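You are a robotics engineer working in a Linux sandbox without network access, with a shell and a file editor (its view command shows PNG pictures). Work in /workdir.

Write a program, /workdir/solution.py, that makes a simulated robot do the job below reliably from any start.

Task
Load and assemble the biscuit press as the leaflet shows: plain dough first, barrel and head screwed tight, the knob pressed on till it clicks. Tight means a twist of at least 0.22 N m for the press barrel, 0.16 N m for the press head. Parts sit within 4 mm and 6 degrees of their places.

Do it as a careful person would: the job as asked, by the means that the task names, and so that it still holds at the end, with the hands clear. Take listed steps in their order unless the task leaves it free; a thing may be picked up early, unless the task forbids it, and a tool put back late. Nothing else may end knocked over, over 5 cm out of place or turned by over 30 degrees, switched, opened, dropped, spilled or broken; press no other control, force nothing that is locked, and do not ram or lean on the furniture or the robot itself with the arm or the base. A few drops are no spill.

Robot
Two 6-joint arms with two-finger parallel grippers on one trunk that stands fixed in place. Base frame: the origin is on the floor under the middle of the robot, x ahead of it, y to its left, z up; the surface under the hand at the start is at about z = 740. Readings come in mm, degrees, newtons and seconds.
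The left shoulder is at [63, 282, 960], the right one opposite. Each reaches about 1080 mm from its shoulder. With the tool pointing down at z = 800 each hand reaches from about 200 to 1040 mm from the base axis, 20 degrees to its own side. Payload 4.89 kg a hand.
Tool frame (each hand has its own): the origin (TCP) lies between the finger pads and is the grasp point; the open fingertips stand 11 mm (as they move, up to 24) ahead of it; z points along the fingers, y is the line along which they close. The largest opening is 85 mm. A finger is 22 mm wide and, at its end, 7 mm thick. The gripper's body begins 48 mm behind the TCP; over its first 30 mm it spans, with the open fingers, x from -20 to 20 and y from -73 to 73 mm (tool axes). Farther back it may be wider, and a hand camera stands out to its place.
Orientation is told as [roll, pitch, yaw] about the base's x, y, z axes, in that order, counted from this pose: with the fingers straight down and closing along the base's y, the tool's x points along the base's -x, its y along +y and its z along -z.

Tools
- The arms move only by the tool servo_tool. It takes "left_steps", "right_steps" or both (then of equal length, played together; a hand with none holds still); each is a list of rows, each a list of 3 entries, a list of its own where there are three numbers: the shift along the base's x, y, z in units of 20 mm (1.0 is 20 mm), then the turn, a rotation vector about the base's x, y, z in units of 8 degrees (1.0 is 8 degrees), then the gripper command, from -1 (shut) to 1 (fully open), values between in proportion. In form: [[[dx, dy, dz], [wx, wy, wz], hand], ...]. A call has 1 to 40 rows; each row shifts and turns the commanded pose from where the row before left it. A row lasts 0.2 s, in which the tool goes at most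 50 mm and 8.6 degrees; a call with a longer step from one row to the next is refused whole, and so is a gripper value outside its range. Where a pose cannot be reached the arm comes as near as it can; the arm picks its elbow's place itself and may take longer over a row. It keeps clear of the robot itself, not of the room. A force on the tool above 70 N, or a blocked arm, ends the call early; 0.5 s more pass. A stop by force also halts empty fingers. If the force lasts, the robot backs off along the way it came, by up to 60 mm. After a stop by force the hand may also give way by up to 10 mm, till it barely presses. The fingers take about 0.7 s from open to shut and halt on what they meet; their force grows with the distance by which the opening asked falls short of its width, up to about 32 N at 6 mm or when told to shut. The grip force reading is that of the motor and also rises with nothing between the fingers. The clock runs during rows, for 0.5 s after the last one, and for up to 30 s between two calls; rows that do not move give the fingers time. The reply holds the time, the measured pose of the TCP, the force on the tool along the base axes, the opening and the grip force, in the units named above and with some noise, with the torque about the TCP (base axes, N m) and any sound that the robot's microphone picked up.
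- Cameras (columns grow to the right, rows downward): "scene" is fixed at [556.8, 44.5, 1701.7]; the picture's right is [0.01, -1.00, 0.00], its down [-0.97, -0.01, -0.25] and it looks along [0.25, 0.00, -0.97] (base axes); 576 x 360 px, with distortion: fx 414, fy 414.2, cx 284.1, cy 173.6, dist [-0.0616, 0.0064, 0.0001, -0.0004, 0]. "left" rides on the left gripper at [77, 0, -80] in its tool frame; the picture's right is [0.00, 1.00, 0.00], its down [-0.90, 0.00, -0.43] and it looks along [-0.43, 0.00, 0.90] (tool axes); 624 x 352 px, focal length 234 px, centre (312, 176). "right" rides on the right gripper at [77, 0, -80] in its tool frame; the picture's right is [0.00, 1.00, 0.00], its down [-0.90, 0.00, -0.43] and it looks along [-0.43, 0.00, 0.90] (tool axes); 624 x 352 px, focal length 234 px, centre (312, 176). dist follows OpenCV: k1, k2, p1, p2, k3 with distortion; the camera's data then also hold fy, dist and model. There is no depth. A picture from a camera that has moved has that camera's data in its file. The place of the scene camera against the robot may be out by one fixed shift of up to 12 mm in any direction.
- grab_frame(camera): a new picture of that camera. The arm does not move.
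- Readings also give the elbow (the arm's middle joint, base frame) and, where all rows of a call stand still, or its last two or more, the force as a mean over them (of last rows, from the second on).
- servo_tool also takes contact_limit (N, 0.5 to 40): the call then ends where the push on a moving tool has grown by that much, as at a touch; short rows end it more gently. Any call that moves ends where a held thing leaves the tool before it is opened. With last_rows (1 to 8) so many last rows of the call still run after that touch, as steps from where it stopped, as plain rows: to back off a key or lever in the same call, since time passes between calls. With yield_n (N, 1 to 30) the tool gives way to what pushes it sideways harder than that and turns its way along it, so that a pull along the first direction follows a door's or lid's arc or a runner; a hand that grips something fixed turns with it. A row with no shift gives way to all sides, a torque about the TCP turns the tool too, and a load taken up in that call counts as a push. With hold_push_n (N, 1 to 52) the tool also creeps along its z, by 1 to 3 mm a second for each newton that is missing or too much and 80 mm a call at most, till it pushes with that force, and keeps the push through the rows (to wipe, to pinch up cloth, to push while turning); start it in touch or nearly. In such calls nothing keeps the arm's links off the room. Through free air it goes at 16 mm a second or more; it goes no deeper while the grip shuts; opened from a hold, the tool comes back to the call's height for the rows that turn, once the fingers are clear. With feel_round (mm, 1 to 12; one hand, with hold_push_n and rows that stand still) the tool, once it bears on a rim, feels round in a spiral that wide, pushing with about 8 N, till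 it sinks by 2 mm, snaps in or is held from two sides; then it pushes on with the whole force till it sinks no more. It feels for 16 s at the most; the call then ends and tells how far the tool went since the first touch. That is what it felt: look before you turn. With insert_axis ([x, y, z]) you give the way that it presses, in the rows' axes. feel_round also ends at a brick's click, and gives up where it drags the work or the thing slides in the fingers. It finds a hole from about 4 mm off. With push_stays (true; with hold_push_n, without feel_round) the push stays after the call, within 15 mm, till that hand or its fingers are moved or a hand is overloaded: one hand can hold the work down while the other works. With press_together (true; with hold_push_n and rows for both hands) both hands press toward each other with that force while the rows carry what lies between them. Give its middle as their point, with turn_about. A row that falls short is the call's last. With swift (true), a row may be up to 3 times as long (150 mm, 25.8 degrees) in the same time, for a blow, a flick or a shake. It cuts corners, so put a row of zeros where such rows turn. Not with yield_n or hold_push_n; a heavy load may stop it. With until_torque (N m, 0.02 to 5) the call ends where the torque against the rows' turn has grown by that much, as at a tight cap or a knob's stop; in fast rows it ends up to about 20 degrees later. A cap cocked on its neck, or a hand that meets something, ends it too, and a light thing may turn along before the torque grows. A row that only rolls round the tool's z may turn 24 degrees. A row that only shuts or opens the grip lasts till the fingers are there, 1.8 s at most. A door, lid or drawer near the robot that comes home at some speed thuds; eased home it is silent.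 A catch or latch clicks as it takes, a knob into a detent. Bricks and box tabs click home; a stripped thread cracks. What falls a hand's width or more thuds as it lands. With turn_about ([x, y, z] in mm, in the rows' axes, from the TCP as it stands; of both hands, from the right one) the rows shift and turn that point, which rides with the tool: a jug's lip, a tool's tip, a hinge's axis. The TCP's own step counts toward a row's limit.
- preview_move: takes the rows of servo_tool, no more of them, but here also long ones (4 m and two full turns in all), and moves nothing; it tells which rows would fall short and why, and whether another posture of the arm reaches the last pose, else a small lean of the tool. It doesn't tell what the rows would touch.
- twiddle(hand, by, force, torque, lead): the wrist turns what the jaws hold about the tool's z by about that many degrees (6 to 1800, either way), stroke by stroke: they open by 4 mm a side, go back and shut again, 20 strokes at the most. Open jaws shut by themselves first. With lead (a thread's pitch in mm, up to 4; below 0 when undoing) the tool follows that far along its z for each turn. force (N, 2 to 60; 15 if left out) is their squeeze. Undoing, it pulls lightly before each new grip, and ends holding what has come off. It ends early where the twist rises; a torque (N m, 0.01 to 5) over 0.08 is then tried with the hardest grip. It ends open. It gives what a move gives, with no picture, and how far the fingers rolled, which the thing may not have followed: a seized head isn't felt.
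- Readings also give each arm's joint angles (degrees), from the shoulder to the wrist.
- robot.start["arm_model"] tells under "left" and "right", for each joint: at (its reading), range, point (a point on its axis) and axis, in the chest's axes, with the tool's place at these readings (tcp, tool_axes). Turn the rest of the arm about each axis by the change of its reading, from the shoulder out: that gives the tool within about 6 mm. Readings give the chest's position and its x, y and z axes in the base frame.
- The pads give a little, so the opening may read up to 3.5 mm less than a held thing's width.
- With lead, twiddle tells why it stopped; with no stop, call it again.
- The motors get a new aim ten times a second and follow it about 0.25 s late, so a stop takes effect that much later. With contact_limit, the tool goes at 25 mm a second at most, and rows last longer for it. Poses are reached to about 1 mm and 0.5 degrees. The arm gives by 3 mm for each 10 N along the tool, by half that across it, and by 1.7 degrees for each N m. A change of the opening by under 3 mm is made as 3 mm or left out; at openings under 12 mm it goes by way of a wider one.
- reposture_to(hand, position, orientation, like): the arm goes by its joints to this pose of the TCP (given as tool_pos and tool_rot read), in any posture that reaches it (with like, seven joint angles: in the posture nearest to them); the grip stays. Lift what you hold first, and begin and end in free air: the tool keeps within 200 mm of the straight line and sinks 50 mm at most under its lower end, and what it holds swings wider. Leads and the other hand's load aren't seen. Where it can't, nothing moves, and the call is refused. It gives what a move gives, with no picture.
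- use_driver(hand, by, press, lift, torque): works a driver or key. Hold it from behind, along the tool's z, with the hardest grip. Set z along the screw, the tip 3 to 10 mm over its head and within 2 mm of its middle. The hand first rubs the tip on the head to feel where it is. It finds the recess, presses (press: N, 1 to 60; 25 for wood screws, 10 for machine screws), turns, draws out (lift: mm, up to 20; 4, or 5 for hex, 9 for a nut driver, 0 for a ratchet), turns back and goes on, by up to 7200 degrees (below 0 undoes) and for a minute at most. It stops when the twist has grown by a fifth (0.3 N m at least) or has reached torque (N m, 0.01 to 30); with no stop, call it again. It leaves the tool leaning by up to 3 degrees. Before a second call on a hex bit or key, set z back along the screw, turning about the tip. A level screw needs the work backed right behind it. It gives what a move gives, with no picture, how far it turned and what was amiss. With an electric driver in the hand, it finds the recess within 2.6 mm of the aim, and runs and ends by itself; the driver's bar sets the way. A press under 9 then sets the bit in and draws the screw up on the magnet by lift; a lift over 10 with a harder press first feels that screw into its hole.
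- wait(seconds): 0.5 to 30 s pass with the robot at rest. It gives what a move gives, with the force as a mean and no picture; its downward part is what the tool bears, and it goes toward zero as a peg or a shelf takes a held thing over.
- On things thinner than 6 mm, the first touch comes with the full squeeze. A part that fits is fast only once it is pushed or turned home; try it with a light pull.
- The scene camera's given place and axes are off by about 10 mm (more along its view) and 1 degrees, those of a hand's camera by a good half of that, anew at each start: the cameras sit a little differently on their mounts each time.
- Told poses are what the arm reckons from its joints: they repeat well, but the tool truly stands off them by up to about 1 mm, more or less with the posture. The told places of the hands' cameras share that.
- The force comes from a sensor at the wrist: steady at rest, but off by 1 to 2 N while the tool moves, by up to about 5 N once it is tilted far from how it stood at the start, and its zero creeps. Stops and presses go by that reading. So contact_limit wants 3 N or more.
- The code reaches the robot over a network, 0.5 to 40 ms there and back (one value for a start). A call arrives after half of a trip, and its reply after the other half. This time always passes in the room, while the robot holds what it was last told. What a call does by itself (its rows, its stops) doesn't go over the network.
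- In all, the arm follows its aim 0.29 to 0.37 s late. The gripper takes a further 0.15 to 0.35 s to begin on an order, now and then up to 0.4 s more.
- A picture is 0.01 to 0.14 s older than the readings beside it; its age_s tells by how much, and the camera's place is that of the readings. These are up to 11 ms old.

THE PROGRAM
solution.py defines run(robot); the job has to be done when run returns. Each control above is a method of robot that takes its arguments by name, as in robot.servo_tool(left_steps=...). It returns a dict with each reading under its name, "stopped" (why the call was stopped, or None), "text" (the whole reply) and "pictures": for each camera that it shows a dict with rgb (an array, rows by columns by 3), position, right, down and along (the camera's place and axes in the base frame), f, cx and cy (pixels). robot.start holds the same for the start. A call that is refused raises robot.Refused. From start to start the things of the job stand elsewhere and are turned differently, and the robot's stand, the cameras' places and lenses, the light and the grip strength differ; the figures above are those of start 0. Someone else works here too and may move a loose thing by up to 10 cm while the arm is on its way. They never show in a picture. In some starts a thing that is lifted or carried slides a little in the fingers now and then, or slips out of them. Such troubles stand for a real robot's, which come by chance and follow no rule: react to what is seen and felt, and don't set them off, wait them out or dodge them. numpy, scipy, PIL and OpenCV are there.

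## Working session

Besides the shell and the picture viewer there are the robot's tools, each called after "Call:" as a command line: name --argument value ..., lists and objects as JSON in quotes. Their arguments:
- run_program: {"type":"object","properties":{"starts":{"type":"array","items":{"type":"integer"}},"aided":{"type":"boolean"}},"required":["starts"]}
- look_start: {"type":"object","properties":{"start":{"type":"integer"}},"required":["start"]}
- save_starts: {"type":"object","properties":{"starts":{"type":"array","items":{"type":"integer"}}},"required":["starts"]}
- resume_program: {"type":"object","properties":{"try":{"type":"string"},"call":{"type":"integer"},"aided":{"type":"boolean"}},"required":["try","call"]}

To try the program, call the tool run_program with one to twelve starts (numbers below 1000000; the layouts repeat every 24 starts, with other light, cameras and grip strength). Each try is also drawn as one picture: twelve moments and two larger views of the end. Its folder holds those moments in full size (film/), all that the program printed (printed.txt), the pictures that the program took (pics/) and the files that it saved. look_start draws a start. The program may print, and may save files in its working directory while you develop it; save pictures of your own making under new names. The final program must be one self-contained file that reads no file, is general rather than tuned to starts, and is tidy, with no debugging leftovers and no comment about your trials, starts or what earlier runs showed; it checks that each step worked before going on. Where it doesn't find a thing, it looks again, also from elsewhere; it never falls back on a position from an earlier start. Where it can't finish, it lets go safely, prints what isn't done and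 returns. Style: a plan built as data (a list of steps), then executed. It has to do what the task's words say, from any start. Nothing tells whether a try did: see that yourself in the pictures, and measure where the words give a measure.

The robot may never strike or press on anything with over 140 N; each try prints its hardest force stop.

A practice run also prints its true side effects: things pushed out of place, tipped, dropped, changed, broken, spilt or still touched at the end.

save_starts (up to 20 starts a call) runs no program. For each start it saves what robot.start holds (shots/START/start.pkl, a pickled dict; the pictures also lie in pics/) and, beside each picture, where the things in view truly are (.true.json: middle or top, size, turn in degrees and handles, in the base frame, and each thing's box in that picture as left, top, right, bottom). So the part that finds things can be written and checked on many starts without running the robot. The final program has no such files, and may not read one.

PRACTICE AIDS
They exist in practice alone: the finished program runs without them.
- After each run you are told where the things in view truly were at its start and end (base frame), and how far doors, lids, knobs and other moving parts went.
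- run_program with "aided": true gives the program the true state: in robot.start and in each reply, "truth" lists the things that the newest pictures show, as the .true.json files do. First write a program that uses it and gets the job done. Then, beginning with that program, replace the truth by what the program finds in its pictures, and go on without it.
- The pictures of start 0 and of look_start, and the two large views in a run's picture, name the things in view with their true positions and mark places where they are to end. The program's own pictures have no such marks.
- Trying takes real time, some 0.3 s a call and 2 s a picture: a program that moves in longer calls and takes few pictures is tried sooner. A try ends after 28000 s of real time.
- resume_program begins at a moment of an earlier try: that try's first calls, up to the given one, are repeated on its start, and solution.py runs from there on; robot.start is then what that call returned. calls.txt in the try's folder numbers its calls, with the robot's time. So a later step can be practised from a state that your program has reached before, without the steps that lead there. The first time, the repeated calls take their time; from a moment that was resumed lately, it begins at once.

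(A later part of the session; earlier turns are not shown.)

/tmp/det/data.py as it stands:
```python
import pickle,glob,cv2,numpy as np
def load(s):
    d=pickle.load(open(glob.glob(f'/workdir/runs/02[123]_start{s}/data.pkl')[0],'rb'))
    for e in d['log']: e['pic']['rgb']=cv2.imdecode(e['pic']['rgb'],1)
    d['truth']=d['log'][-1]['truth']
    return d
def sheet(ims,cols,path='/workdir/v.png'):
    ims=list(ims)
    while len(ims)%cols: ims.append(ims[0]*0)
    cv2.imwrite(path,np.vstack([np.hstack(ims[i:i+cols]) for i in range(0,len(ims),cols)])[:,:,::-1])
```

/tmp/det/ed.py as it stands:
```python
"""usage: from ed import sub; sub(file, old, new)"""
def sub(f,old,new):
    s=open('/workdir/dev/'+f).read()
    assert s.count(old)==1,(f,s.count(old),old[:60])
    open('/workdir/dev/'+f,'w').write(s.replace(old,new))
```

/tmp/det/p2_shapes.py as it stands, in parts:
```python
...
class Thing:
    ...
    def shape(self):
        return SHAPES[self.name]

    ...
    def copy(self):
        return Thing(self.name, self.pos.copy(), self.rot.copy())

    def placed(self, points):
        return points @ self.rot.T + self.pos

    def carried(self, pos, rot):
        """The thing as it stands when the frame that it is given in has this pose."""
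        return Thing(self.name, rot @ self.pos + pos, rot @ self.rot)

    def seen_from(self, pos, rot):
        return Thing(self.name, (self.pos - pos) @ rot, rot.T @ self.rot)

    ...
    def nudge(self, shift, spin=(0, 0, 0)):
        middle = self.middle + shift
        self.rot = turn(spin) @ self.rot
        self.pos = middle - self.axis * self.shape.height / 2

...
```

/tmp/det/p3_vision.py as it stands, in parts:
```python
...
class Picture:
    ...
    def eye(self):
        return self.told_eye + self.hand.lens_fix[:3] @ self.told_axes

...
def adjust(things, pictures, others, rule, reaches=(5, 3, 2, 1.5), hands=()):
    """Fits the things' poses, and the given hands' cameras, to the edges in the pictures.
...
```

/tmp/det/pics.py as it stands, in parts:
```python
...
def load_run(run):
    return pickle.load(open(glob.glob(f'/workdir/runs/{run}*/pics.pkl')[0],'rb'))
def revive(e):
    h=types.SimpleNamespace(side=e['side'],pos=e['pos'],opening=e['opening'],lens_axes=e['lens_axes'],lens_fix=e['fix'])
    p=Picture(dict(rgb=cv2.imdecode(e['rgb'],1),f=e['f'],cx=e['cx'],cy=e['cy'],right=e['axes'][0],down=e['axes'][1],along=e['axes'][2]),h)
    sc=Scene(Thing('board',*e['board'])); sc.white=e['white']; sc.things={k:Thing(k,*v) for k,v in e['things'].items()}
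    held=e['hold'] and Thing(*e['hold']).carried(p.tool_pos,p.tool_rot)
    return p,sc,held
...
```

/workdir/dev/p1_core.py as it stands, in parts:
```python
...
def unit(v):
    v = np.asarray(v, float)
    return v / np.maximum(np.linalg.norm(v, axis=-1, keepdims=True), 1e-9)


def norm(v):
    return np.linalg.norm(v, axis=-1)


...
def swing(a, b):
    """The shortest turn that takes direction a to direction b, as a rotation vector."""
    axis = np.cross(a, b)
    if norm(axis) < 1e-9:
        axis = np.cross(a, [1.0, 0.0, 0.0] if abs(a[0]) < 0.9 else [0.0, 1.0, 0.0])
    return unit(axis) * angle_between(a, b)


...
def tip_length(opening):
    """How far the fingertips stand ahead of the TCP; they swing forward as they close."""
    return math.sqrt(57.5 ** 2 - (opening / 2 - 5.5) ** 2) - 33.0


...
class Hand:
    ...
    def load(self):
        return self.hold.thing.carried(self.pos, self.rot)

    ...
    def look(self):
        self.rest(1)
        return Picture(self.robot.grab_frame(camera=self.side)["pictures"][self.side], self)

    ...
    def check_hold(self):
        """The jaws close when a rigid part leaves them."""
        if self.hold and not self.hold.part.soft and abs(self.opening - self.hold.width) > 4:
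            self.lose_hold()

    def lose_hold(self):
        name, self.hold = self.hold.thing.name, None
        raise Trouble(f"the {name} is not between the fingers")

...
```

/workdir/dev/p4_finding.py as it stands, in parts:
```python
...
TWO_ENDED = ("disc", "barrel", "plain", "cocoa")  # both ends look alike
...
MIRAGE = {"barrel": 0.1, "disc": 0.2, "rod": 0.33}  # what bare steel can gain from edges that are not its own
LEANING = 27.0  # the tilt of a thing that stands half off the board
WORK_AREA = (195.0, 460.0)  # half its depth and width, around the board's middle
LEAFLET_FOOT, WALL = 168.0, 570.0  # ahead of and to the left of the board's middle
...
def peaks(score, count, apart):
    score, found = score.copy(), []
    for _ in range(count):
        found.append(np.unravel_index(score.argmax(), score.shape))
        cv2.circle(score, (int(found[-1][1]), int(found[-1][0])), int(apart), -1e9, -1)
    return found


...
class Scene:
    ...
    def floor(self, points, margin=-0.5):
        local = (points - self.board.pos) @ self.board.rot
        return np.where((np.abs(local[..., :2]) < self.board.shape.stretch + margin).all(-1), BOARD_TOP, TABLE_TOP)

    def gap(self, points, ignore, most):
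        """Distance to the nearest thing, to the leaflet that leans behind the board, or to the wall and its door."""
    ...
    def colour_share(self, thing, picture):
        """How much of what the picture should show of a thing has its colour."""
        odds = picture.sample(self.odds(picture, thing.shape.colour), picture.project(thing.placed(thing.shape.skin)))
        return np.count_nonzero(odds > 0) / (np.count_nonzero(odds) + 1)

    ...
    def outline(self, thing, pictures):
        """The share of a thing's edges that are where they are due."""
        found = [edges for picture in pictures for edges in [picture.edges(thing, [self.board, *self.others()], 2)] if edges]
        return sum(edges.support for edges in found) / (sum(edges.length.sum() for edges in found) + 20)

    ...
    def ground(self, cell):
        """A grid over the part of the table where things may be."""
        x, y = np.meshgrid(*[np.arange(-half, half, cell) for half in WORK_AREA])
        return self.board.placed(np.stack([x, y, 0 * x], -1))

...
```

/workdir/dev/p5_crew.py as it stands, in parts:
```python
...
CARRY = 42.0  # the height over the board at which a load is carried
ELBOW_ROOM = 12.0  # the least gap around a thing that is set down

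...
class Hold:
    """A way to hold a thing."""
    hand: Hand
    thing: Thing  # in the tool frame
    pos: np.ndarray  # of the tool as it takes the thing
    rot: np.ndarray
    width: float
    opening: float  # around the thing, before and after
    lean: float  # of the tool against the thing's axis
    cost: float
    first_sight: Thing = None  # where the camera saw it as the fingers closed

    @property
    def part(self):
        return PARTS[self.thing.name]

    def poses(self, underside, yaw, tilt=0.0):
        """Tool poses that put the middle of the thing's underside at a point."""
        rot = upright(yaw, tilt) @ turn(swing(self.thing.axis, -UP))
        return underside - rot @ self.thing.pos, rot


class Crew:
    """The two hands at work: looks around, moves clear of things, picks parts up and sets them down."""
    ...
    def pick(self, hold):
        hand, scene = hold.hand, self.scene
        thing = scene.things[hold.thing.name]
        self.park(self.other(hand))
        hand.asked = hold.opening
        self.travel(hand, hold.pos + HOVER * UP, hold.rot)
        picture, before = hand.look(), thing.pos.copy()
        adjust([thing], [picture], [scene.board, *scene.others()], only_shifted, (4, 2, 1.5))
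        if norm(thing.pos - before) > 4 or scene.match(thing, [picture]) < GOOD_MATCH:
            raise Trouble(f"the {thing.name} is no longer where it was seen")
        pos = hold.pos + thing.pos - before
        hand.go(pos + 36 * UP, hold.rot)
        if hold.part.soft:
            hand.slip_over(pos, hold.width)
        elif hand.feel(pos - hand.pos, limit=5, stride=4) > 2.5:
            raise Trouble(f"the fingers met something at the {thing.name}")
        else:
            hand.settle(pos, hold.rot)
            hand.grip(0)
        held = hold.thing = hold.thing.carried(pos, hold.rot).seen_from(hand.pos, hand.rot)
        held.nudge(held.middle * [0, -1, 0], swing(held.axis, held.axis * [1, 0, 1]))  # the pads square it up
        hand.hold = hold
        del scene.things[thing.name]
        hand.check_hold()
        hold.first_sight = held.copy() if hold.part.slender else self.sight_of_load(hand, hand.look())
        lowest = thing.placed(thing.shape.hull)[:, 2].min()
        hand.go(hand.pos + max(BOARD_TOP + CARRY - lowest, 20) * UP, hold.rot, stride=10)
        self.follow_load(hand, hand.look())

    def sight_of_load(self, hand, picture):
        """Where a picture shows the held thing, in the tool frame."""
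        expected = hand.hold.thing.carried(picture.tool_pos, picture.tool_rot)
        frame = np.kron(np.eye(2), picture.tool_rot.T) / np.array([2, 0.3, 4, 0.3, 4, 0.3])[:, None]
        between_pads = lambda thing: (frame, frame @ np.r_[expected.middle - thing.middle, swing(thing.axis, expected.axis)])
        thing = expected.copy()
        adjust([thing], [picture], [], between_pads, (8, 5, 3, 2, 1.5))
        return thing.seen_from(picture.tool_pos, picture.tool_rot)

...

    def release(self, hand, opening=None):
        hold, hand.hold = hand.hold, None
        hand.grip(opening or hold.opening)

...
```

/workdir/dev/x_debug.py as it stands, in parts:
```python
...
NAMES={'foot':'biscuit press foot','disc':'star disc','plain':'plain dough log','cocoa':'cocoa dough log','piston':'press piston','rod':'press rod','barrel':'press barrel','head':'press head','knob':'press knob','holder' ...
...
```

View /workdir/v.png

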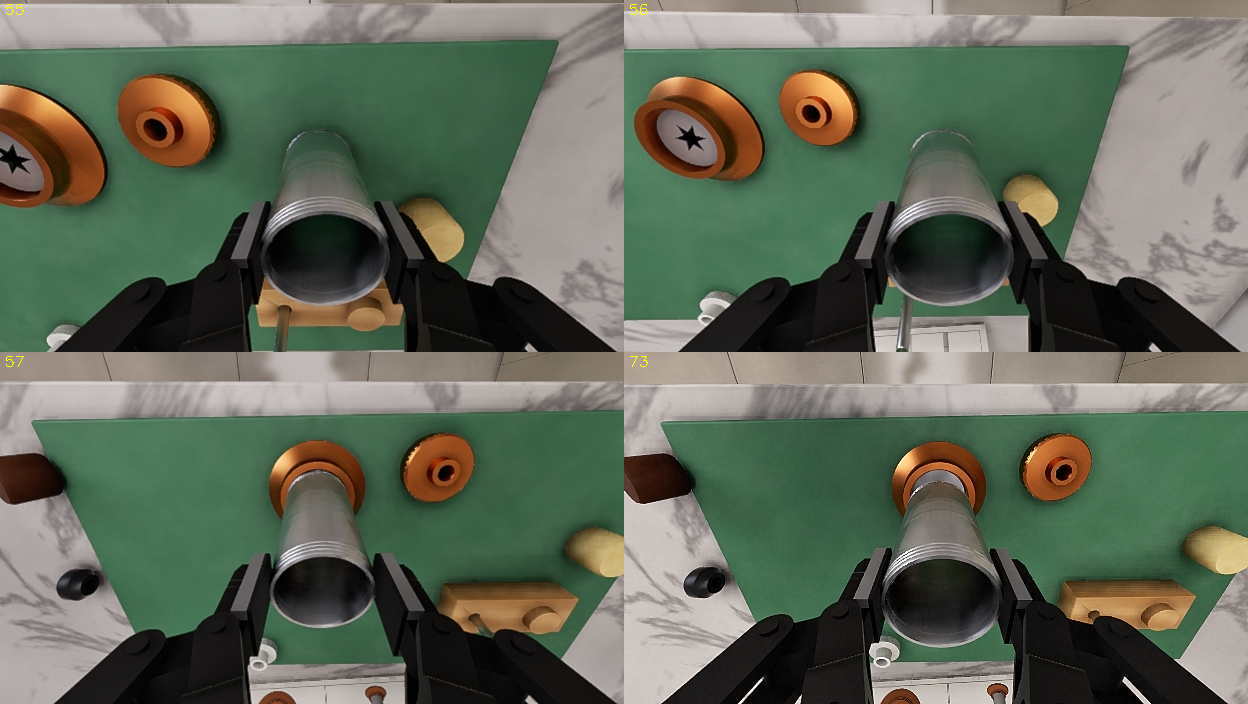

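```bash
cd /workdir && sed -n '60,171p;207,400p' dev/p4_finding.py; python3 dev/pics.py 057_start104 64 65 67 72
```

```text
class Scene:
    """What is known of the things on the table, and how to find them in pictures."""

    def __init__(self, board):
        self.board = board
        self.things = {}
        self.tops = dict.fromkeys(TWO_ENDED, TOP_GUESS)
        self.white = {}  # each camera's colour of the table top
        self.summit = None  # the middle of the top of the half-built press

    def floor(self, points, margin=-0.5):
        local = (points - self.board.pos) @ self.board.rot
        return np.where((np.abs(local[..., :2]) < self.board.shape.stretch + margin).all(-1), BOARD_TOP, TABLE_TOP)

    def gap(self, points, ignore, most):
        """Distance to the nearest thing, to the leaflet that leans behind the board, or to the wall and its door."""
        x, y, z = np.moveaxis((points - self.board.pos) @ self.board.rot, -1, 0)
        to_room = [0.8 * (LEAFLET_FOOT - x) + 0.6 * z, WALL - y, norm((points - self.board.pos - DOOR_LEVER) * [0.5, 1, 1]) - 80]
        gap = np.minimum(np.minimum.reduce(to_room), most)
        for thing in self.others(*ignore):
            (x0, y0, z0), reach = (thing.middle - self.board.pos) @ self.board.rot, thing.shape.extent + most
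            near = (z < z0 + reach) & (np.abs(y - y0) < reach) & (np.abs(x - x0) < reach)
            gap[near] = np.minimum(gap[near], thing.distance(points[near]))
        return gap

    def others(self, *names):
        return [thing for name, thing in self.things.items() if name not in names]

    def calibrate(self, pictures, hands):
        """Corrects the cameras' places by the board's edges and takes their white from the table top."""
        rough, fits = find_board(pictures) or self.board, []
        for ahead in (0, 8, -8):  # a fit can catch on the table's edge, which runs close beside the board's
            board = rough.copy()
            board.nudge(ahead * heading(0))
            for hand in hands:
                hand.lens_fix, hand.lens_trust = np.zeros(6), np.diag(1 / LENS_SPREAD)
            adjust([board], pictures, [], standing_at(TABLE_TOP), (14, 10, 7, 5, 3, 2), hands)
            fits.append((self.outline(board, pictures), board, [(hand.lens_fix, hand.lens_trust) for hand in hands]))
        _, self.board, lenses = max(fits, key=lambda fit: fit[0])
        for hand, lens in zip(hands, lenses):
            hand.lens_fix, hand.lens_trust = lens
        strip = self.board.placed(np.array([[x, y * side, 0.0] for x in range(-140, 141, 10)
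                                            for y in range(315, 376, 10) for side in (-1, 1)]))
        for hand in hands:
            views = [(picture, picture.project(strip)) for picture in pictures if picture.hand is hand]
            shades = [picture.sample(picture.rgb, pixels)[picture.sample(picture.open, pixels) > 0] for picture, pixels in views]
            self.white[hand.side] = np.median(np.vstack(shades), 0).astype(np.float32)

    def odds(self, picture, colour):
        """For each pixel, the log odds that it shows this colour and not the bare board or table."""
        if not picture.odds:
            rgb = cv2.GaussianBlur(picture.rgb.astype(np.float32), (0, 0), 0.8) / self.white[picture.hand.side]
            total = rgb.sum(-1) + 0.15
            looks = np.dstack([np.log(total / 3.15), -np.diff(rgb) / total[..., None]])
            chance = {name: sum((1 + (((looks - shade[:3]) / shade[3:]) ** 2).sum(-1) / 6) ** -4.5 / shade[3:].prod()
                                for shade in np.float32(shades)) / len(shades) for name, shades in COLOURS.items()}
            bare = (chance["green"] * picture.silhouette(self.board, 3)
                    + chance["marble"] * ~picture.silhouette(self.board, -3)
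                    + 0.1 * (sum(chance.values()) - chance["steel"]) + 5)
            chance["steel"] += chance["white"] + 0.3 * chance["black"] + 0.4 * bare  # it mirrors what is around it
            picture.odds = {name: np.log(np.minimum(value / bare, 10) + 0.1) * picture.open for name, value in chance.items()}
        return picture.odds[colour]

    def tinted(self, picture, points, hues):
        """Whether the points have a hue in this range, from red at 0 to yellow at 90, however dark they are."""
        rgb = picture.sample(picture.rgb, picture.project(points)).mean(0) / self.white[picture.hand.side]
        tint = -np.diff(rgb) / rgb.sum()
        return norm(tint) > 0.04 and hues[0] < azimuth(tint) < hues[1]

    def unexplained(self, picture, name):
        """The odds for a thing's colour, but nothing where another known thing is seen."""
        odds = self.odds(picture, SHAPES[name].colour).copy()
        for other in self.others(name, *["holder"] * (name in IN_HOLDER)):
            odds[picture.silhouette(other, 1)] = 0
        return odds

    def seat_in_holder(self, thing):
        """The height at which the holder would carry the thing, if it is over the holder."""
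        holder = self.things.get("holder")
        if thing.name in IN_HOLDER and holder and thing.tilt < 20 and holder.distance(at_height(thing.pos, holder.middle[2])) < 0:
            return holder.pos[2] + IN_HOLDER[thing.name][1]
        return None

    def resting(self, thing):
        """The rule for a thing that rests on what is below it."""
        seat = self.seat_in_holder(thing)
        if seat is not None:
            rows, sides = standing_at(seat)(thing)
            weight = np.array([1, 0.03, 0.03] if thing.name == "rod" else [1, 1, 1])
            return rows * weight[:, None], sides * weight
        if self.summit is not None and norm(thing.pos - self.summit) < 15:
            return standing_at(thing.pos[2])(thing)[0][1:], 30 * swing(thing.axis, UP)[:2]
        points = thing.placed(thing.shape.rings).reshape(-1, 3)
        floor = self.floor(points)
        rest = min(thing.shape.rest_tilts, key=lambda tilt: abs(tilt - thing.tilt))
        settled = floor.min() == floor.max() or abs(rest - thing.tilt) < 7
        if settled and rest in (0, 180):
            level = swing(thing.axis, UP * np.sign(thing.axis[2]))[:2]
            return np.eye(6)[2:5] * 30, 30 * np.r_[floor.max() + thing.shape.height / 2 - thing.middle[2], level]
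        lowest = (points[:, 2] - floor).argmin()
        rows = [np.r_[UP, np.radians(np.cross(points[lowest] - thing.middle, UP))], np.r_[0, 0, 0, unit(np.cross(UP, thing.axis))]]
        weight = np.array([5.0, 2.0 * settled])
        return rows * weight[:, None], weight * [floor[lowest] - points[lowest, 2], rest - thing.tilt]

    def odds_on(self, thing, pictures):
        """The odds of the thing's colour at the points of it that are in view; zero where another covers it."""
        views = [(picture, picture.project(thing.placed(thing.shape.skin))) for picture in pictures]
        return np.concatenate([[]] + [picture.sample(self.unexplained(picture, thing.name), pixels)[picture.sample(picture.open, pixels) > 0]
                                      for picture, pixels in views])

        return spots[self.floor(spots, margin=-SHAPES[name].radius - 10) == BOARD_TOP]

    def room(self, name, spots):
        """The gap that a thing at these spots would leave to each of the others."""
        column = spots + np.multiply.outer((2, 20, 40), UP)[:, None]
        return {other.name: other.distance(column).min(0) - SHAPES[name].radius for other in self.others(name)}

    def leads(self, name, pictures):
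        """The odds of a thing's colour as a function of points, and the (spot, tilt) pairs that are worth trying."""
        shape, odds = SHAPES[name], [self.unexplained(picture, name) for picture in pictures]
        colour_at = lambda points: sum(p.sample(image, p.project(points)) for p, image in zip(pictures, odds))
        ground = self.ground(3.0)
        ground[..., 2] = self.floor(ground) + min(shape.radius, shape.height / 2)
        score = cv2.GaussianBlur(np.maximum(colour_at(ground), 0), (0, 0), shape.extent / 8)
        tilts = [0] if name == "holder" else [LEANING, *shape.rest_tilts[:-1 if name in TWO_ENDED else None]]
        return colour_at, list(product([ground[spot] for spot in peaks(score, 3, shape.extent / 2.5)], tilts))

    def by_colour(self, name, pictures):
        """Likely poses: resting poses around the spots of the thing's colour, tuned to cover it."""
        shape, random, found = SHAPES[name], np.random.default_rng(0), []
        colour_at, leads = self.leads(name, pictures)
        for spot, tilt in leads:
            tries = np.c_[np.tile(spot[:2], (12, 1)), np.arange(12) * 30]
            for spread in (1, 0.6, 0.3, 0.15):
                tries = np.repeat(tries, 10, 0)
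                tries += spread * random.normal(size=tries.shape) * [shape.extent / 3, shape.extent / 3, 25]
                rots = turn(tries[:, 2:] * UP) @ turn([0, tilt, 0])
                points = (shape.skin - UP * shape.height / 2) @ rots.transpose(0, 2, 1) + (tries * [1, 1, 0])[:, None]
                height = (self.floor(points) - points[..., 2]).max(1)
                merit = colour_at(points + height[:, None, None] * UP).mean(1)
                best = np.argsort(-merit)[:12]
                tries = tries[best]
            middle, rot = at_height(tries[0], height[best[0]]), rots[best[0]]
            found.append((merit[best[0]], Thing(name, middle - rot[:, 2] * shape.height / 2, rot)))
        return best_of(found, 5)

    def by_outline(self, name, pictures):
        """Likely poses by their edges: resting at the spots of the thing's colour, or leaning off the board."""
        shape, (depth, width), found = SHAPES[name], self.board.shape.stretch, []
        shifts = np.array(list(product(np.arange(-24, 25, 3.0), np.arange(-24, 25, 3.0), [0])))
        tries = [(spot, tilt, yaw) for spot, tilt in self.leads(name, pictures)[1] for yaw in range(0, 360, 15 if tilt % 180 else 360)]
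        for yaw, out, along in ((0, depth, width), (90, width, depth), (180, depth, width), (270, width, depth)):
            tries += [(self.board.placed(out * heading(yaw) + aside * heading(yaw + 90) + 20 * UP), LEANING, yaw)
                      for aside in np.arange(-along, along + 40, 45)]
        for spot, tilt, yaw in tries:
            thing = Thing(name, STILL, self.board.rot @ turn(yaw * UP) @ turn([0, tilt, 0]))
            thing.nudge(spot - thing.middle)
            hull = thing.placed(shape.hull[::2]) + shifts[:, None]
            moves = shifts + (self.floor(hull) - hull[..., 2]).max(1)[:, None] * UP
            showing = [picture for picture in pictures if picture.sample(picture.open, picture.project(spot[None]))[0]]
            nearest = sorted(showing, key=lambda picture: norm(picture.eye - spot))[:4]
            merit = sum((picture.sweep(thing, moves) for picture in nearest), np.zeros(len(moves)))
            thing.nudge(moves[merit.argmax()])
            found.append((merit.max(), thing))
        return best_of(found, 8)

    def by_rims(self, name, pictures, cell=1.5):
        """Likely upright poses, from round edges of the right size at the right heights."""
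        profile, ground, found = SHAPES[name].profile, self.ground(cell), []
        rims = profile[(profile[:, 1] > np.roll(profile[:, 1], 1)) & (profile[:, 0] > np.roll(profile[:, 0], -1))]
        offsets = np.mgrid[-33:34, -33:34][::-1].astype(np.float32) * cell
        distance = np.hypot(*offsets) + 1e-3
        for floor in (BOARD_TOP, TABLE_TOP):
            score = 0
            for radius, height in rims:
                tensor = 0
                for picture in pictures:
                    pixels = picture.project(ground + (floor - TABLE_TOP + height) * UP)
                    grain = picture.grain(picture.sample(picture.tones, pixels))
                    tensor = tensor + np.moveaxis(grain, -1, 0) * picture.sample(picture.open, pixels)
                ring = np.exp(-((distance - radius) / cell) ** 2)
                kernels = np.stack([offsets[0] ** 2 - offsets[1] ** 2, 2 * offsets[0] * offsets[1]]) * ring / distance ** 2
                score = score + sum(cv2.filter2D(part, -1, kernel) for part, kernel in zip(tensor, kernels)) / ring.sum()
            found += [Thing(name, at_height(ground[spot], floor)) for spot in peaks(score, 3, 15)]
        return found

    def raised(self, name, pictures):
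        """Likely poses off the board: in the holder, or on top of the press for a part that has slipped there."""
        if name in IN_HOLDER and "holder" in self.things:
            along, height = IN_HOLDER[name]
            return [Thing(name, self.things["holder"].placed(np.array([side * along, 0, height]))) for side in (-1, 1)]
        if name in ("barrel", "head", "knob") and self.summit is not None:
            return [Thing(name, self.summit - sunk * UP) for sunk in (2, 10)]
        return []

    def search(self, name, pictures, least):
        """Looks for a thing that is not among the known ones, and adds it if it matches at least so well."""
        solid, random = self.others(*["holder"] * (name in IN_HOLDER)), np.random.default_rng(0)
        best, best_match = None, 0.0

        def consider(thing):
            nonlocal best, best_match
            match = self.fit(thing, pictures) - MIRAGE.get(name, 0) * (name != "rod" or thing.tilt > 20)
            if (match > best_match and (np.abs((thing.middle - self.board.pos) @ self.board.rot)[:2] < WORK_AREA).all()
                    and all(other.distance(thing.placed(thing.shape.skin)).min() > -3 for other in solid)):
                best, best_match = thing, match

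        for source in (self.raised, self.by_colour, self.by_rims, self.by_outline):
            for thing in source(name, pictures):
                consider(thing)
            for _ in range(10):  # a fit can catch on a wrong edge nearby
                if 0.12 < best_match < 0.8:
                    thing = best.copy()
                    thing.nudge(random.normal(size=3) * [3.5, 3.5, 0], random.normal() * 7 * UP)
                    consider(thing)
            if best_match > SURE_MATCH:
                break
        if best_match > least:
            self.things[name] = best
```

View /workdir/v.png

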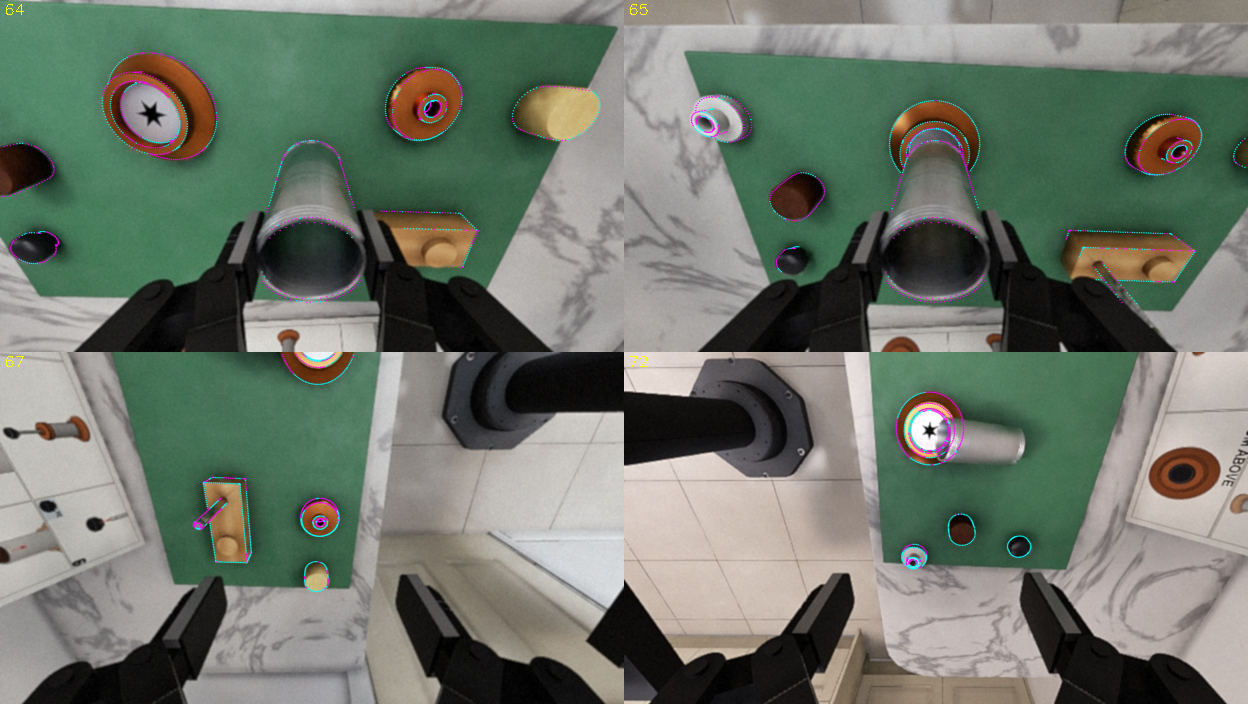

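```bash
cd /workdir && sed -n '/^class Edges/,/^def adjust/p' dev/p3_vision.py | sed -n '1,200p' | grep -n -A42 "def edges" | cut -d- -f2- ; cat dev/lib.py | cut -c1-200; cat dev/build.sh
```

```text
import glob,time,sys,types
for f in sorted(glob.glob('/workdir/dev/p[0-9]_*.py')): exec(compile(open(f).read(),f,'exec'))
from data import load,sheet
NAMES={'foot':'biscuit press foot','disc':'star disc','plain':'plain dough log','cocoa':'cocoa dough log','piston':'press piston','rod':'press rod','barrel':'press barrel','head':'press head','knob':'
def setup(s):
    d=load(s); robot=types.SimpleNamespace(start=d['start'])
    hands={k:Hand(robot,k) for k in('left','right')}
    return d,hands
def pic_of(e,hands):
    h=hands[e['side']]; h.opening=e['opening']; h.pos=e['pos']; p=Picture(e['pic'],h); p.tag=e['tag']; return p
def true_things(T):
    out={}
    for k,n in NAMES.items():
        o=T.get(n)
        if not o: continue
        c=np.array(o['centre']); R=np.eye(3)
        if k=='holder': R=turn(o['yaw']*UP)
        if k=='board': R=turn((o['yaw']+90)*UP)
        if o['tilt']>3:
            if k!='barrel': continue
            R=turn(o['yaw']*UP)@turn([90,0,0]); t=Thing(k,c-R[:,2]*50,R)
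        else: t=Thing(k,at_height(c,o['foot_top_z'][0]),R)
        out[k]=t
    return out
def draw(p,things,others=(),sc=2,im=None):
    im=cv2.resize(p.rgb,None,fx=sc,fy=sc,interpolation=cv2.INTER_CUBIC)
    for t in things:
        e=p.edges(t,others,1.5)
        if e is None: continue
        for uv,o,s in zip((p.project(e.points)+0.5)*sc-0.5,e.offset,e.strength):
            cv2.circle(im,tuple(int(round(x*8)) for x in uv),6,(0,255,255) if abs(o)<0.6 and s>0.5 else (255,0,255),-1,cv2.LINE_AA,3)
    return im
def crop(p,im,t,half=60,sc=2):
    u,v=(p.project(t.middle)*sc).astype(int); h=half*sc
    return np.pad(im,((h*9,h*9),(h*9,h*9),(0,0)))[v+8*h:v+10*h,u+8*h:u+10*h]
#!/bin/bash
cd /workdir/dev
if [ "$1" = final ]; then cat p[0-9]_*.py > ../solution.py; else cat p[0-9]_*.py x_debug.py $1 > ../solution.py; fi
python -m py_compile ../solution.py && wc -l ../solution.py
```

```bash
cd /workdir && sed -n '1,/^def adjust/p' dev/p3_vision.py | sed -n '8,125p'
```

```text
    def __init__(self, data, hand):
        self.hand, self.rgb = hand, data["rgb"]
        self.focal, self.centre = data["f"], np.array([data["cx"], data["cy"]]) - 0.5
        self.told_axes = np.array([data["right"], data["down"], data["along"]], float)
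        self.tool_pos, self.tool_rot = hand.pos.copy(), self.told_axes.T @ hand.lens_axes
        self.told_eye = self.tool_pos + self.tool_rot @ LENS_PLACE
        red, green, blue = np.moveaxis(cv2.GaussianBlur(self.rgb.astype(np.float32), (0, 0), 0.6), -1, 0)
        self.tones = np.dstack([(red + green + blue) / 3, red - green, 0.7 * (blue - green)])
        self.open = np.ones(self.rgb.shape[:2], np.uint8)  # not covered by the hand's own fingers
        for low, high in hand_blocks(hand.opening)[:8]:
            corners = np.array([[x, y, z] for x in (low[0], high[0]) for y in (low[1], high[1])
                                for z in (max(low[2], -62), high[2])])
            hull = cv2.convexHull(self.project(corners @ self.tool_rot.T + self.tool_pos).astype(np.int32))
            cv2.fillConvexPoly(self.open, hull, 0)
        self.open = cv2.erode(self.open, np.ones((5, 5), np.uint8), borderValue=0)
        self.odds, self.soft_grain = {}, None

    @property
    def eye(self):
        return self.told_eye + self.hand.lens_fix[:3] @ self.told_axes

    @property
    def axes(self):
        return self.told_axes @ turn(self.hand.lens_fix[3:] @ self.told_axes).T

    def project(self, points):
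        local = (points - self.eye) @ self.axes.T
        return self.centre + self.focal * local[..., :2] / np.maximum(local[..., 2:], 1.0)

    def silhouette(self, thing, grow=0):
        mask = np.zeros(self.open.shape, np.uint8)
        rings = np.round(8 * self.project(thing.placed(thing.shape.rings))).astype(np.int32)
        for band in np.concatenate([rings, np.roll(rings, 1, 0)], 1):
            cv2.fillConvexPoly(mask, cv2.convexHull(band), 1, shift=3)
        brush = np.ones((2 * abs(grow) + 1,) * 2, np.uint8)
        return (cv2.dilate if grow > 0 else cv2.erode)(mask, brush) > 0

    def on_plane(self, pixels, z):
        ray = np.concatenate([(pixels - self.centre) / self.focal, np.ones(pixels.shape[:-1] + (1,))], -1) @ self.axes
        return self.eye + ray * (z - self.eye[2]) / np.minimum(ray[..., 2:], -0.05)

    @staticmethod
    def sample(image, pixels):
        flat = pixels.reshape(len(pixels), -1, 2).astype(np.float32)
        return cv2.remap(image, flat, None, cv2.INTER_LINEAR).reshape(pixels.shape[:-1] + image.shape[2:])

    def edges(self, thing, others, reach):
        """Finds the thing's visible edges in the picture, at most reach pixels from where they are due."""
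        shape, eye, axes = thing.shape, self.eye, self.axes
        facing = (shape.sides * ((eye - thing.pos) @ thing.rot - shape.points)[:, None]).sum(-1) > 0
        shown = (facing[:, 0] != facing[:, 1]) | (facing[:, 0] & shape.crease)
        points, spans = thing.placed(shape.points[shown]), shape.spans[shown] @ thing.rot.T
        keep = self.sample(self.open, self.project(points)) > 0
        for other in [thing] + [o for o in others if o.name != thing.name]:
            keep[keep] = ~other.hides(points[keep], eye, -0.6 if other is thing else 0.5)
        if keep.sum() < 6:
            return None
        points, spans = points[keep], spans[keep]
        pixels, local = self.project(points), (points - eye) @ axes.T
        slope = (axes[:2] - (local[:, :2] / local[:, 2:])[..., None] * axes[2]) * (self.focal / local[:, 2, None, None])
        run = (slope @ spans[..., None])[..., 0]
        along = unit(run)
        across = along[:, ::-1] * [1, -1]
        steps = np.arange(-reach - 1, reach + 1.01, 0.5)
        grid = (pixels[:, None, None] + steps[:, None, None] * across[:, None, None]
                + np.array([-1.0, 0.0, 1.0])[:, None] * along[:, None, None])
        tones = self.sample(self.tones, grid)
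        change = norm((tones[:, 2:] - tones[:, :-2]).mean(2))
        skew = norm(tones[:, 2:-2, 2] - tones[:, 2:-2, 0]) / 2
        middle = change[:, 1:-1]
        clear = np.maximum(middle ** 2 - 2.5 * skew ** 2, 0) / (middle ** 2 + 5.0 ** 2)
        clear *= (middle >= change[:, :-2]) & (middle >= change[:, 2:])
        best, rows = (np.sqrt(middle * clear) * np.exp(-0.9 * (steps[2:-2] / reach) ** 2)).argmax(1), np.arange(len(points))
        before, top, after = (change[rows, best + k] for k in range(3))
        offset = steps[best + 2] + np.clip(0.25 * (after - before) / np.maximum(2 * top - before - after, 1e-3), -0.5, 0.5)
        strength = clear[rows, best]
        return Edges(points, (across[:, None] @ slope)[:, 0], across, offset, norm(run), strength)

    @staticmethod
    def grain(tones):
        """The direction of the edge at each pixel, as a doubled angle so that both its senses count alike."""
        dx, dy = cv2.Sobel(tones, -1, 1, 0), cv2.Sobel(tones, -1, 0, 1)
        return np.dstack([(dx ** 2 - dy ** 2).sum(-1), (2 * dx * dy).sum(-1)]) / ((dx ** 2 + dy ** 2).sum(-1) + 40.0 ** 2)[..., None]

    def sweep(self, thing, moves):
        """For each of many small moves of a thing, the length of its edges that the picture bears out."""
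        edges = self.edges(thing, [], 1)
        if edges is None:
            return np.zeros(len(moves))
        if self.soft_grain is None:
            self.soft_grain = cv2.GaussianBlur(self.grain(self.tones), (0, 0), 1.2) * self.open[..., None]
        x, y = edges.across[::3].T
        due = np.c_[x * x - y * y, 2 * x * y] * edges.length[::3, None] / (edges.length[::3].sum() + 10)
        return (self.sample(self.soft_grain, self.project(edges.points[::3] + moves[:, None])) * due).sum((1, 2))


@dataclass
class Edges:
    points: np.ndarray  # on the thing
    pull: np.ndarray  # pixels across the edge for each millimetre that a point moves
    across: np.ndarray  # the direction across the edge in the picture
    offset: np.ndarray  # pixels from where the edge is due to where it was found
    length: np.ndarray
    strength: np.ndarray

    def jacobian(self, pivot):
        return np.hstack([self.pull, np.radians(np.cross(self.points - pivot, self.pull))])

    @property
    def support(self):
        """How many pixels of edge are where they are due."""
        return (self.length * self.strength * np.exp(-0.5 * (self.offset / 0.8) ** 2)).sum()


def adjust(things, pictures, others, rule, reaches=(5, 3, 2, 1.5), hands=()):
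```

```bash
cd /workdir && python3 - <<'E'
s=open('dev/p5_crew.py').read()
a=s.index('    def sight_of_load(self'); b=s.index('    def release(self')
s=s[:a]+'''    def sight_of_load(self, picture, near):
        """Where a picture shows a held thing that is near this place; both in the tool frame."""
        expected = near.carried(picture.tool_pos, picture.tool_rot)
        frame = np.kron(np.eye(2), picture.tool_rot.T) / np.array([2, 0.3, 4, 0.3, 4, 0.3])[:, None]
        between_pads = lambda thing: (frame, frame @ np.r_[expected.middle - thing.middle, swing(thing.axis, expected.axis)])
        thing = expected.copy()
        adjust([thing], [picture], [], between_pads, (8, 5, 3, 2, 1.5))
        return thing.seen_from(picture.tool_pos, picture.tool_rot)

    def follow_load(self, hand, picture):
        """Checks that the held thing is still there, and keeps track of it if it has slid in the fingers."""
        hand.check_hold()
        hold, sights = hand.hold, []
        if hold.part.soft and self.scene.colour_share(hand.load, picture) < 0.55:
            hand.lose_hold()
        shown = lambda sight: self.scene.outline(sight.carried(picture.tool_pos, picture.tool_rot), [picture])
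        for slid in np.arange(0, hold.play, 4):
            near = hold.sight.copy()
            near.nudge(slid * unit(-hand.rot[2] * [1, 0, 1]))
            sight = self.sight_of_load(picture, near)
            sights.append((shown(sight) - 0.002 * slid, sight))
        merit, now = max(sights, key=lambda pair: pair[0])
        if merit > shown(hold.sight) + SLIDE_EVIDENCE:
            hold.thing.nudge(now.middle - hold.sight.middle, swing(hold.sight.axis, now.axis))
            hold.sight = now

'''+s[b:]
s=s.replace("    first_sight: Thing = None  # where the camera saw it as the fingers closed","    sight: Thing = None  # where the camera saw it last")
s=s.replace("hold.first_sight = held.copy() if hold.part.slender else self.sight_of_load(hand, hand.look())","hold.sight = held.copy() if hold.part.slender else self.sight_of_load(hand.look(), held)")
s=s.replace('''    def poses(self, underside''','''    @property
    def play(self):
        """How far the thing can slide before it falls out."""
        return tip_length(self.width) - self.thing.placed(self.thing.shape.hull)[:, 2].min()

    def poses(self, underside''')
s=s.replace("ELBOW_ROOM = 12.0","SLIDE_EVIDENCE = 0.1  # how much better a new place in the fingers has to fit the picture\nELBOW_ROOM = 12.0")
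open('dev/p5_crew.py','w').write(s)
E
cat > dev/t_slide.py <<'E'
from pics import *
import collections
rng=np.random.default_rng(0); R=collections.defaultdict(list)
c=Crew.__new__(Crew)
for run in sorted(glob.glob('/workdir/runs/057_*')):
    P=load_run(os.path.basename(run)) if False else pickle.load(open(run+'/pics.pkl','rb'))
    first=None
    for k,e in enumerate(P):
        if not e['hold']: first=None; continue
        p,sc,held=revive(e); c.scene=sc; name=held.name; o=e['truth'].get(NAMES[name])
        th=Thing(*e['hold']); 
        if first is None or first[0]!=name or k!=first[3]+1:
            first=[name,th.copy() if name=='rod' else c.sight_of_load(p,th),th.copy(),k,(o['centre']-held.middle)@p.tool_rot]; continue
        first[3]=k
        real=(o['centre']-first[2].carried(p.tool_pos,p.tool_rot).middle)@p.tool_rot-first[4]
        if norm(real)>35: continue
        w={'barrel':48.8,'foot':64.4,'disc':49.2,'head':59.6,'piston':22,'rod':10,'knob':35.7}.get(name,40.6)
        for slid in (0,3,7,14,22) if norm(real)<2 else (0,):
            d=unit(-p.tool_rot[2]*[1,0,1])*slid; spin=np.array([0,rng.normal()*slid/5,0])
            t=first[2].copy(); s=first[1].copy(); t.nudge(-d,spin); s.nudge(-d,spin)
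            h=types.SimpleNamespace(rot=p.tool_rot,check_hold=lambda:0,lose_hold=lambda:print('LOST',run[-12:],k,slid) if slid==0 else 0,load=t.carried(p.tool_pos,p.tool_rot))
            h.hold=Hold(h,t,0,0,w,0,0,0,s)
            if slid>h.hold.play-slid-2 and slid: continue
            t0=time.time(); c.follow_load(h,p); er=t.middle-first[2].middle; an=norm(swing(t.axis,first[2].axis))
            if norm(real)>=2: print('real',run[-12:],k,name,real.round(1),'found',er.round(1),round(an,1))
            else:
                R[name,slid].append((norm(er),an,time.time()-t0))
                if slid==0 and (norm(er)>1 or an>2): print('false',run[-12:],k,name,er.round(1),round(an,1),'true',real.round(1))
for k,v in sorted(R.items()):
    v=np.array(v); print(k,len(v),'err med/max',np.median(v[:,0]).round(1),v[:,0].max().round(1),'bad',(v[:,0]>2).sum(),'ang',np.median(v[:,1]).round(1),v[:,1].max().round(1),f'{v[:,2].mean():.2f}s')
E
cd dev && sed -i 's/^import collections/import collections,os/' t_slide.py && time python3 t_slide.py
```

```text
real s/057_start0 45 barrel [-0.8 -0.1  3.3] found [-0.8 -0.   2.8] 0.3
false s/057_start0 99 knob [-0.9  0.   1.4] 1.2 true [-0.5  0.5  1.1]
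false 057_start102 76 barrel [ 1.  -0.2 -1. ] 0.2 true [ 0.4  0.  -0.4]
real 057_start104 53 barrel [-0.1 -2.  -0.4] found [0. 0. 0.] 0.0
false /057_start15 122 barrel [ 1.   0.1 -0.8] 0.1 true [-0.2 -0.4 -0.3]
false /057_start15 162 cocoa [-0.3  0.1  1. ] 2.0 true [-0.2  0.2 -0.1]
false /057_start15 163 cocoa [-0.2  0.1  1. ] 1.8 true [0.3 0.1 0.2]
false /057_start15 188 knob [ 0.   0.1 -0.9] 2.6 true [0.  0.7 0.2]
false /057_start16 56 cocoa [-1.3  0.   2.2] 8.5 true [-0.6 -0.   1.3]
LOST /057_start16 81 0
real /057_start16 81 cocoa [ 2.3 -1.6  0.1] found [ 4.  -0.2 -6.8] 1.8
LOST /057_start16 105 0
false /057_start16 105 cocoa [ 4.4 -0.  -7.6] 0.4 true [-0.7  0.2 -0.2]
LOST /057_start16 129 0
real /057_start16 129 cocoa [ 2.  -1.7 -0. ] found [ 4.4 -0.1 -7. ] 0.1
false /057_start19 88 knob [-0.1  0.   0.4] 2.1 true [-0.1  0.3  1. ]
real /057_start20 57 barrel [-0.9 -0.2 18.2] found [-0.7 -0.2 17.2] 5.1
real /057_start20 104 barrel [ 0.3  0.3 23.8] found [ 0.8  0.1 22.9] 0.6
real /057_start20 105 barrel [ 0.3 -0.4 23.4] found [ 0.9  0.1 22.8] 0.6
('barrel', 0) 53 err med/max 0.0 1.4 bad 0 ang 0.0 0.2 0.13s
('barrel', 3) 53 err med/max 0.5 3.0 bad 3 ang 0.2 3.3 0.13s
('barrel', 7) 53 err med/max 0.5 6.1 bad 4 ang 0.3 2.6 0.14s
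('barrel', 14) 53 err med/max 0.6 6.1 bad 9 ang 0.4 6.3 0.16s
('barrel', 22) 53 err med/max 0.9 6.1 bad 8 ang 0.9 5.6 0.18s
('cocoa', 0) 14 err med/max 0.0 8.8 bad 2 ang 0.0 8.5 0.14s
('cocoa', 3) 14 err med/max 0.5 8.8 bad 2 ang 1.6 9.0 0.04s
('cocoa', 7) 14 err med/max 0.6 8.8 bad 2 ang 1.7 10.0 0.04s
('cocoa', 14) 14 err med/max 0.6 8.9 bad 2 ang 1.6 9.4 0.05s
('cocoa', 22) 1 err med/max 8.4 8.4 bad 1 ang 2.3 2.3 0.09s
('disc', 0) 20 err med/max 0.0 0.0 bad 0 ang 0.0 0.0 0.01s
('disc', 3) 20 err med/max 0.2 0.9 bad 0 ang 0.2 0.5 0.02s
('foot', 0) 20 err med/max 0.0 0.0 bad 0 ang 0.0 0.0 0.07s
('foot', 3) 20 err med/max 0.2 0.6 bad 0 ang 0.4 0.6 0.08s
('foot', 7) 12 err med/max 0.3 0.7 bad 0 ang 0.4 0.6 0.12s
('foot', 14) 1 err med/max 0.2 0.2 bad 0 ang 0.2 0.2 0.17s
('head', 0) 19 err med/max 0.0 0.0 bad 0 ang 0.0 0.0 0.11s
('head', 3) 19 err med/max 0.1 0.6 bad 0 ang 0.1 0.5 0.13s
('head', 7) 19 err med/max 0.1 0.6 bad 0 ang 0.1 0.4 0.14s
('head', 14) 19 err med/max 0.1 0.6 bad 0 ang 0.1 0.5 0.18s
('head', 22) 3 err med/max 0.3 0.5 bad 0 ang 0.4 0.4 0.22s
('knob', 0) 16 err med/max 0.0 1.7 bad 0 ang 0.0 2.6 0.04s
('knob', 3) 16 err med/max 0.4 1.6 bad 0 ang 1.2 4.6 0.04s
('knob', 7) 16 err med/max 0.6 1.7 bad 0 ang 1.3 4.5 0.05s
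('knob', 14) 16 err med/max 0.5 2.0 bad 1 ang 1.4 6.4 0.06s
('piston', 0) 14 err med/max 0.0 0.0 bad 0 ang 0.0 0.0 0.03s
('piston', 3) 14 err med/max 0.2 0.6 bad 0 ang 0.2 0.5 0.04s
('piston', 7) 14 err med/max 0.3 0.5 bad 0 ang 0.2 0.5 0.05s
('plain', 0) 14 err med/max 0.0 0.0 bad 0 ang 0.0 0.0 0.13s
('plain', 3) 14 err med/max 0.3 0.9 bad 0 ang 0.8 2.0 0.03s
('plain', 7) 14 err med/max 0.3 0.7 bad 0 ang 0.6 2.2 0.04s
('plain', 14) 14 err med/max 0.6 2.0 bad 1 ang 1.5 4.8 0.05s
('rod', 0) 6 err med/max 0.0 1.0 bad 0 ang 0.0 0.4 0.06s
('rod', 3) 6 err med/max 1.5 2.1 bad 1 ang 0.7 1.1 0.06s
('rod', 7) 6 err med/max 0.7 1.6 bad 0 ang 0.7 1.1 0.07s
('rod', 14) 6 err med/max 1.9 14.0 bad 3 ang 1.1 5.1 0.08s
('rod', 22) 5 err med/max 1.9 16.8 bad 2 ang 4.0 6.8 0.10s
real	1m14.948s
user	1m14.738s
sys	0m0.376s
```

```bash
cd /workdir && sed -n 1,22p dev/p4_finding.py | cut -c1-170; sed -n '/^SHAPES/,/^}/p' dev/p2_shapes.py | cut -c1-210; python3 - <<'E'
import sys; sys.path.insert(0,'dev')
from ed import sub
sub('p5_crew.py','picture) < 0.55:','picture) < 0.5:')
sub('p4_finding.py','''        settled = floor.min() == floor.max() or abs(rest - thing.tilt) < 7
''','''        settled = abs(rest - thing.tilt) < 7 or (floor.min() == floor.max() and self.gap(points, [thing.name], 9).min() > 6)
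''')
sub('p4_finding.py','''        tilts = [0] if name == "holder" else [LEANING, *shape.rest_tilts[:-1 if name in TWO_ENDED else None]]
        return colour_at, list(product([ground[spot] for spot in peaks(score, 3, shape.extent / 2.5)], tilts))
''','''        leads = []
        for spot in [ground[peak] for peak in peaks(score, 3, shape.extent / 2.5)]:
            crowded = self.gap(spot[None], [name], 99)[0] < shape.extent
            tilts = [0] if name == "holder" else [LEANING, *shape.rest_tilts, *PROPPED * int(crowded)]
            leads += [(spot, tilt) for tilt in tilts if tilt <= 90 or name not in TWO_ENDED]
        return colour_at, leads
''')
sub('p4_finding.py','\nLEANING =','\nPROPPED = (70, 110, 155)  # tilts at which a thing may lie against another\nLEANING =')
E
cd dev; python3 t_off.py 057_start104 barrel 66 10 057_start104 barrel 72 2 057_start104 barrel 87 10
```

```text
# ------------------------------------------------------------------------------------- finding

# The shades of each colour: mean, then spread, of log brightness, redness and yellowness.
COLOURS = {
    "marble": [(-0.15, 0.0, 0.0, 0.35, 0.015, 0.015)],
    "green": [(-0.75, -0.15, 0.10, 0.45, 0.025, 0.02)],
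    "copper": [(-1.3, 0.32, 0.17, 0.45, 0.10, 0.04), (-0.7, 0.23, 0.16, 0.3, 0.045, 0.022),
               (-0.2, 0.15, 0.14, 0.3, 0.05, 0.025)],
    "yellow": [(0.0, 0.025, 0.10, 0.25, 0.015, 0.02), (-0.55, 0.04, 0.14, 0.35, 0.02, 0.025)],
    "brown": [(-1.4, 0.18, 0.07, 0.45, 0.06, 0.025), (-2.3, 0.10, 0.04, 0.3, 0.05, 0.025)],
    "white": [(0.1, -0.01, 0.0, 0.2, 0.012, 0.012), (-0.6, -0.01, 0.015, 0.35, 0.02, 0.02)],
    "steel": [(-0.1, -0.01, 0.0, 0.35, 0.015, 0.015), (-0.8, -0.05, 0.04, 0.5, 0.05, 0.03),
              (-1.8, -0.15, 0.11, 0.45, 0.06, 0.04)],
    "black": [(-1.65, 0.0, 0.0, 0.5, 0.025, 0.025)],
    "tan": [(-0.5, 0.10, 0.125, 0.33, 0.022, 0.02)],
}
SEARCH_ORDER = ["foot", "holder", "head", "plain", "cocoa", "knob", "barrel", "disc", "rod", "piston"]
IN_HOLDER = {"disc": (30.0, 40.0), "rod": (40.0, 6.0)}  # distance from its middle, height of the underside
TWO_ENDED = ("disc", "barrel", "plain", "cocoa")  # both ends look alike
TOP_GUESS = heading(-55) + 3 * UP  # until more is known, the end that points this way is taken for the top
SHAPES = {
    "foot": Shape("copper", [(28, 0), (46, 0), (46, 3), (33.3, 14), (32.2, 17), (32.2, 27), (26.3, 27),
                             (25, 24.5), (25, 16), (18.7, 15.5), (18.7, 14.9)]),
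    "disc": Shape("steel", [(0, 0), (24.6, 0), (24.6, 2), (0, 2)]),
    "barrel": Shape("steel", [(22, 0), (24.4, 0), (24.4, 100), (22, 100)]),
    "plain": Shape("yellow", DOUGH),
    "cocoa": Shape("brown", DOUGH),
    "piston": Shape("white", [(0, 0), (21, 0), (21, 10), (11, 10), (11, 26), (7, 26), (5.6, 23), (5.6, 12), (0, 12)]),
    "head": Shape("copper", [(25, 0), (29.8, 0), (29.8, 13.5), (28.4, 16), (11, 16), (11, 26), (6.6, 26),
                             (5.6, 24), (5.6, 10), (25, 10)]),
    "rod": Shape("steel", [(0, 0), (3, 0), (5, 3), (5, 107.5), (3.5, 110), (0, 110)]),
    "knob": Shape("black", [(0, 0), (11.5, 0), (11.5, 3), (17.5, 9.5), (17.5, 18.5), (15.3, 21.7), (3, 25), (0, 25)]),
    "holder": Shape("tan", [(0, 0), (1, 0), (1, 30), (0, 30)], stretch=(64, 24)),
    "board": Shape("green", [(0, 0), (1, 0), (1, 12), (0, 12)], stretch=(162.8, 296.7), pitch=8),
}
057_start104 barrel 66 10 ([832.0, -9.0, 788.0], 76, 169, np.float64(0.5)) true ([832.0, -11.0, 792.0], 111) 9.4s
057_start104 barrel 72 2 ([837.0, -6.0, 776.0], 90, -15, np.float64(0.37)) true ([832.0, -11.0, 792.0], 111) 3.4s
057_start104 barrel 87 10 ([672.0, 52.0, 764.0], 90, -92, np.float64(0.2)) true ([832.0, -11.0, 792.0], 111) 7.1s
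```

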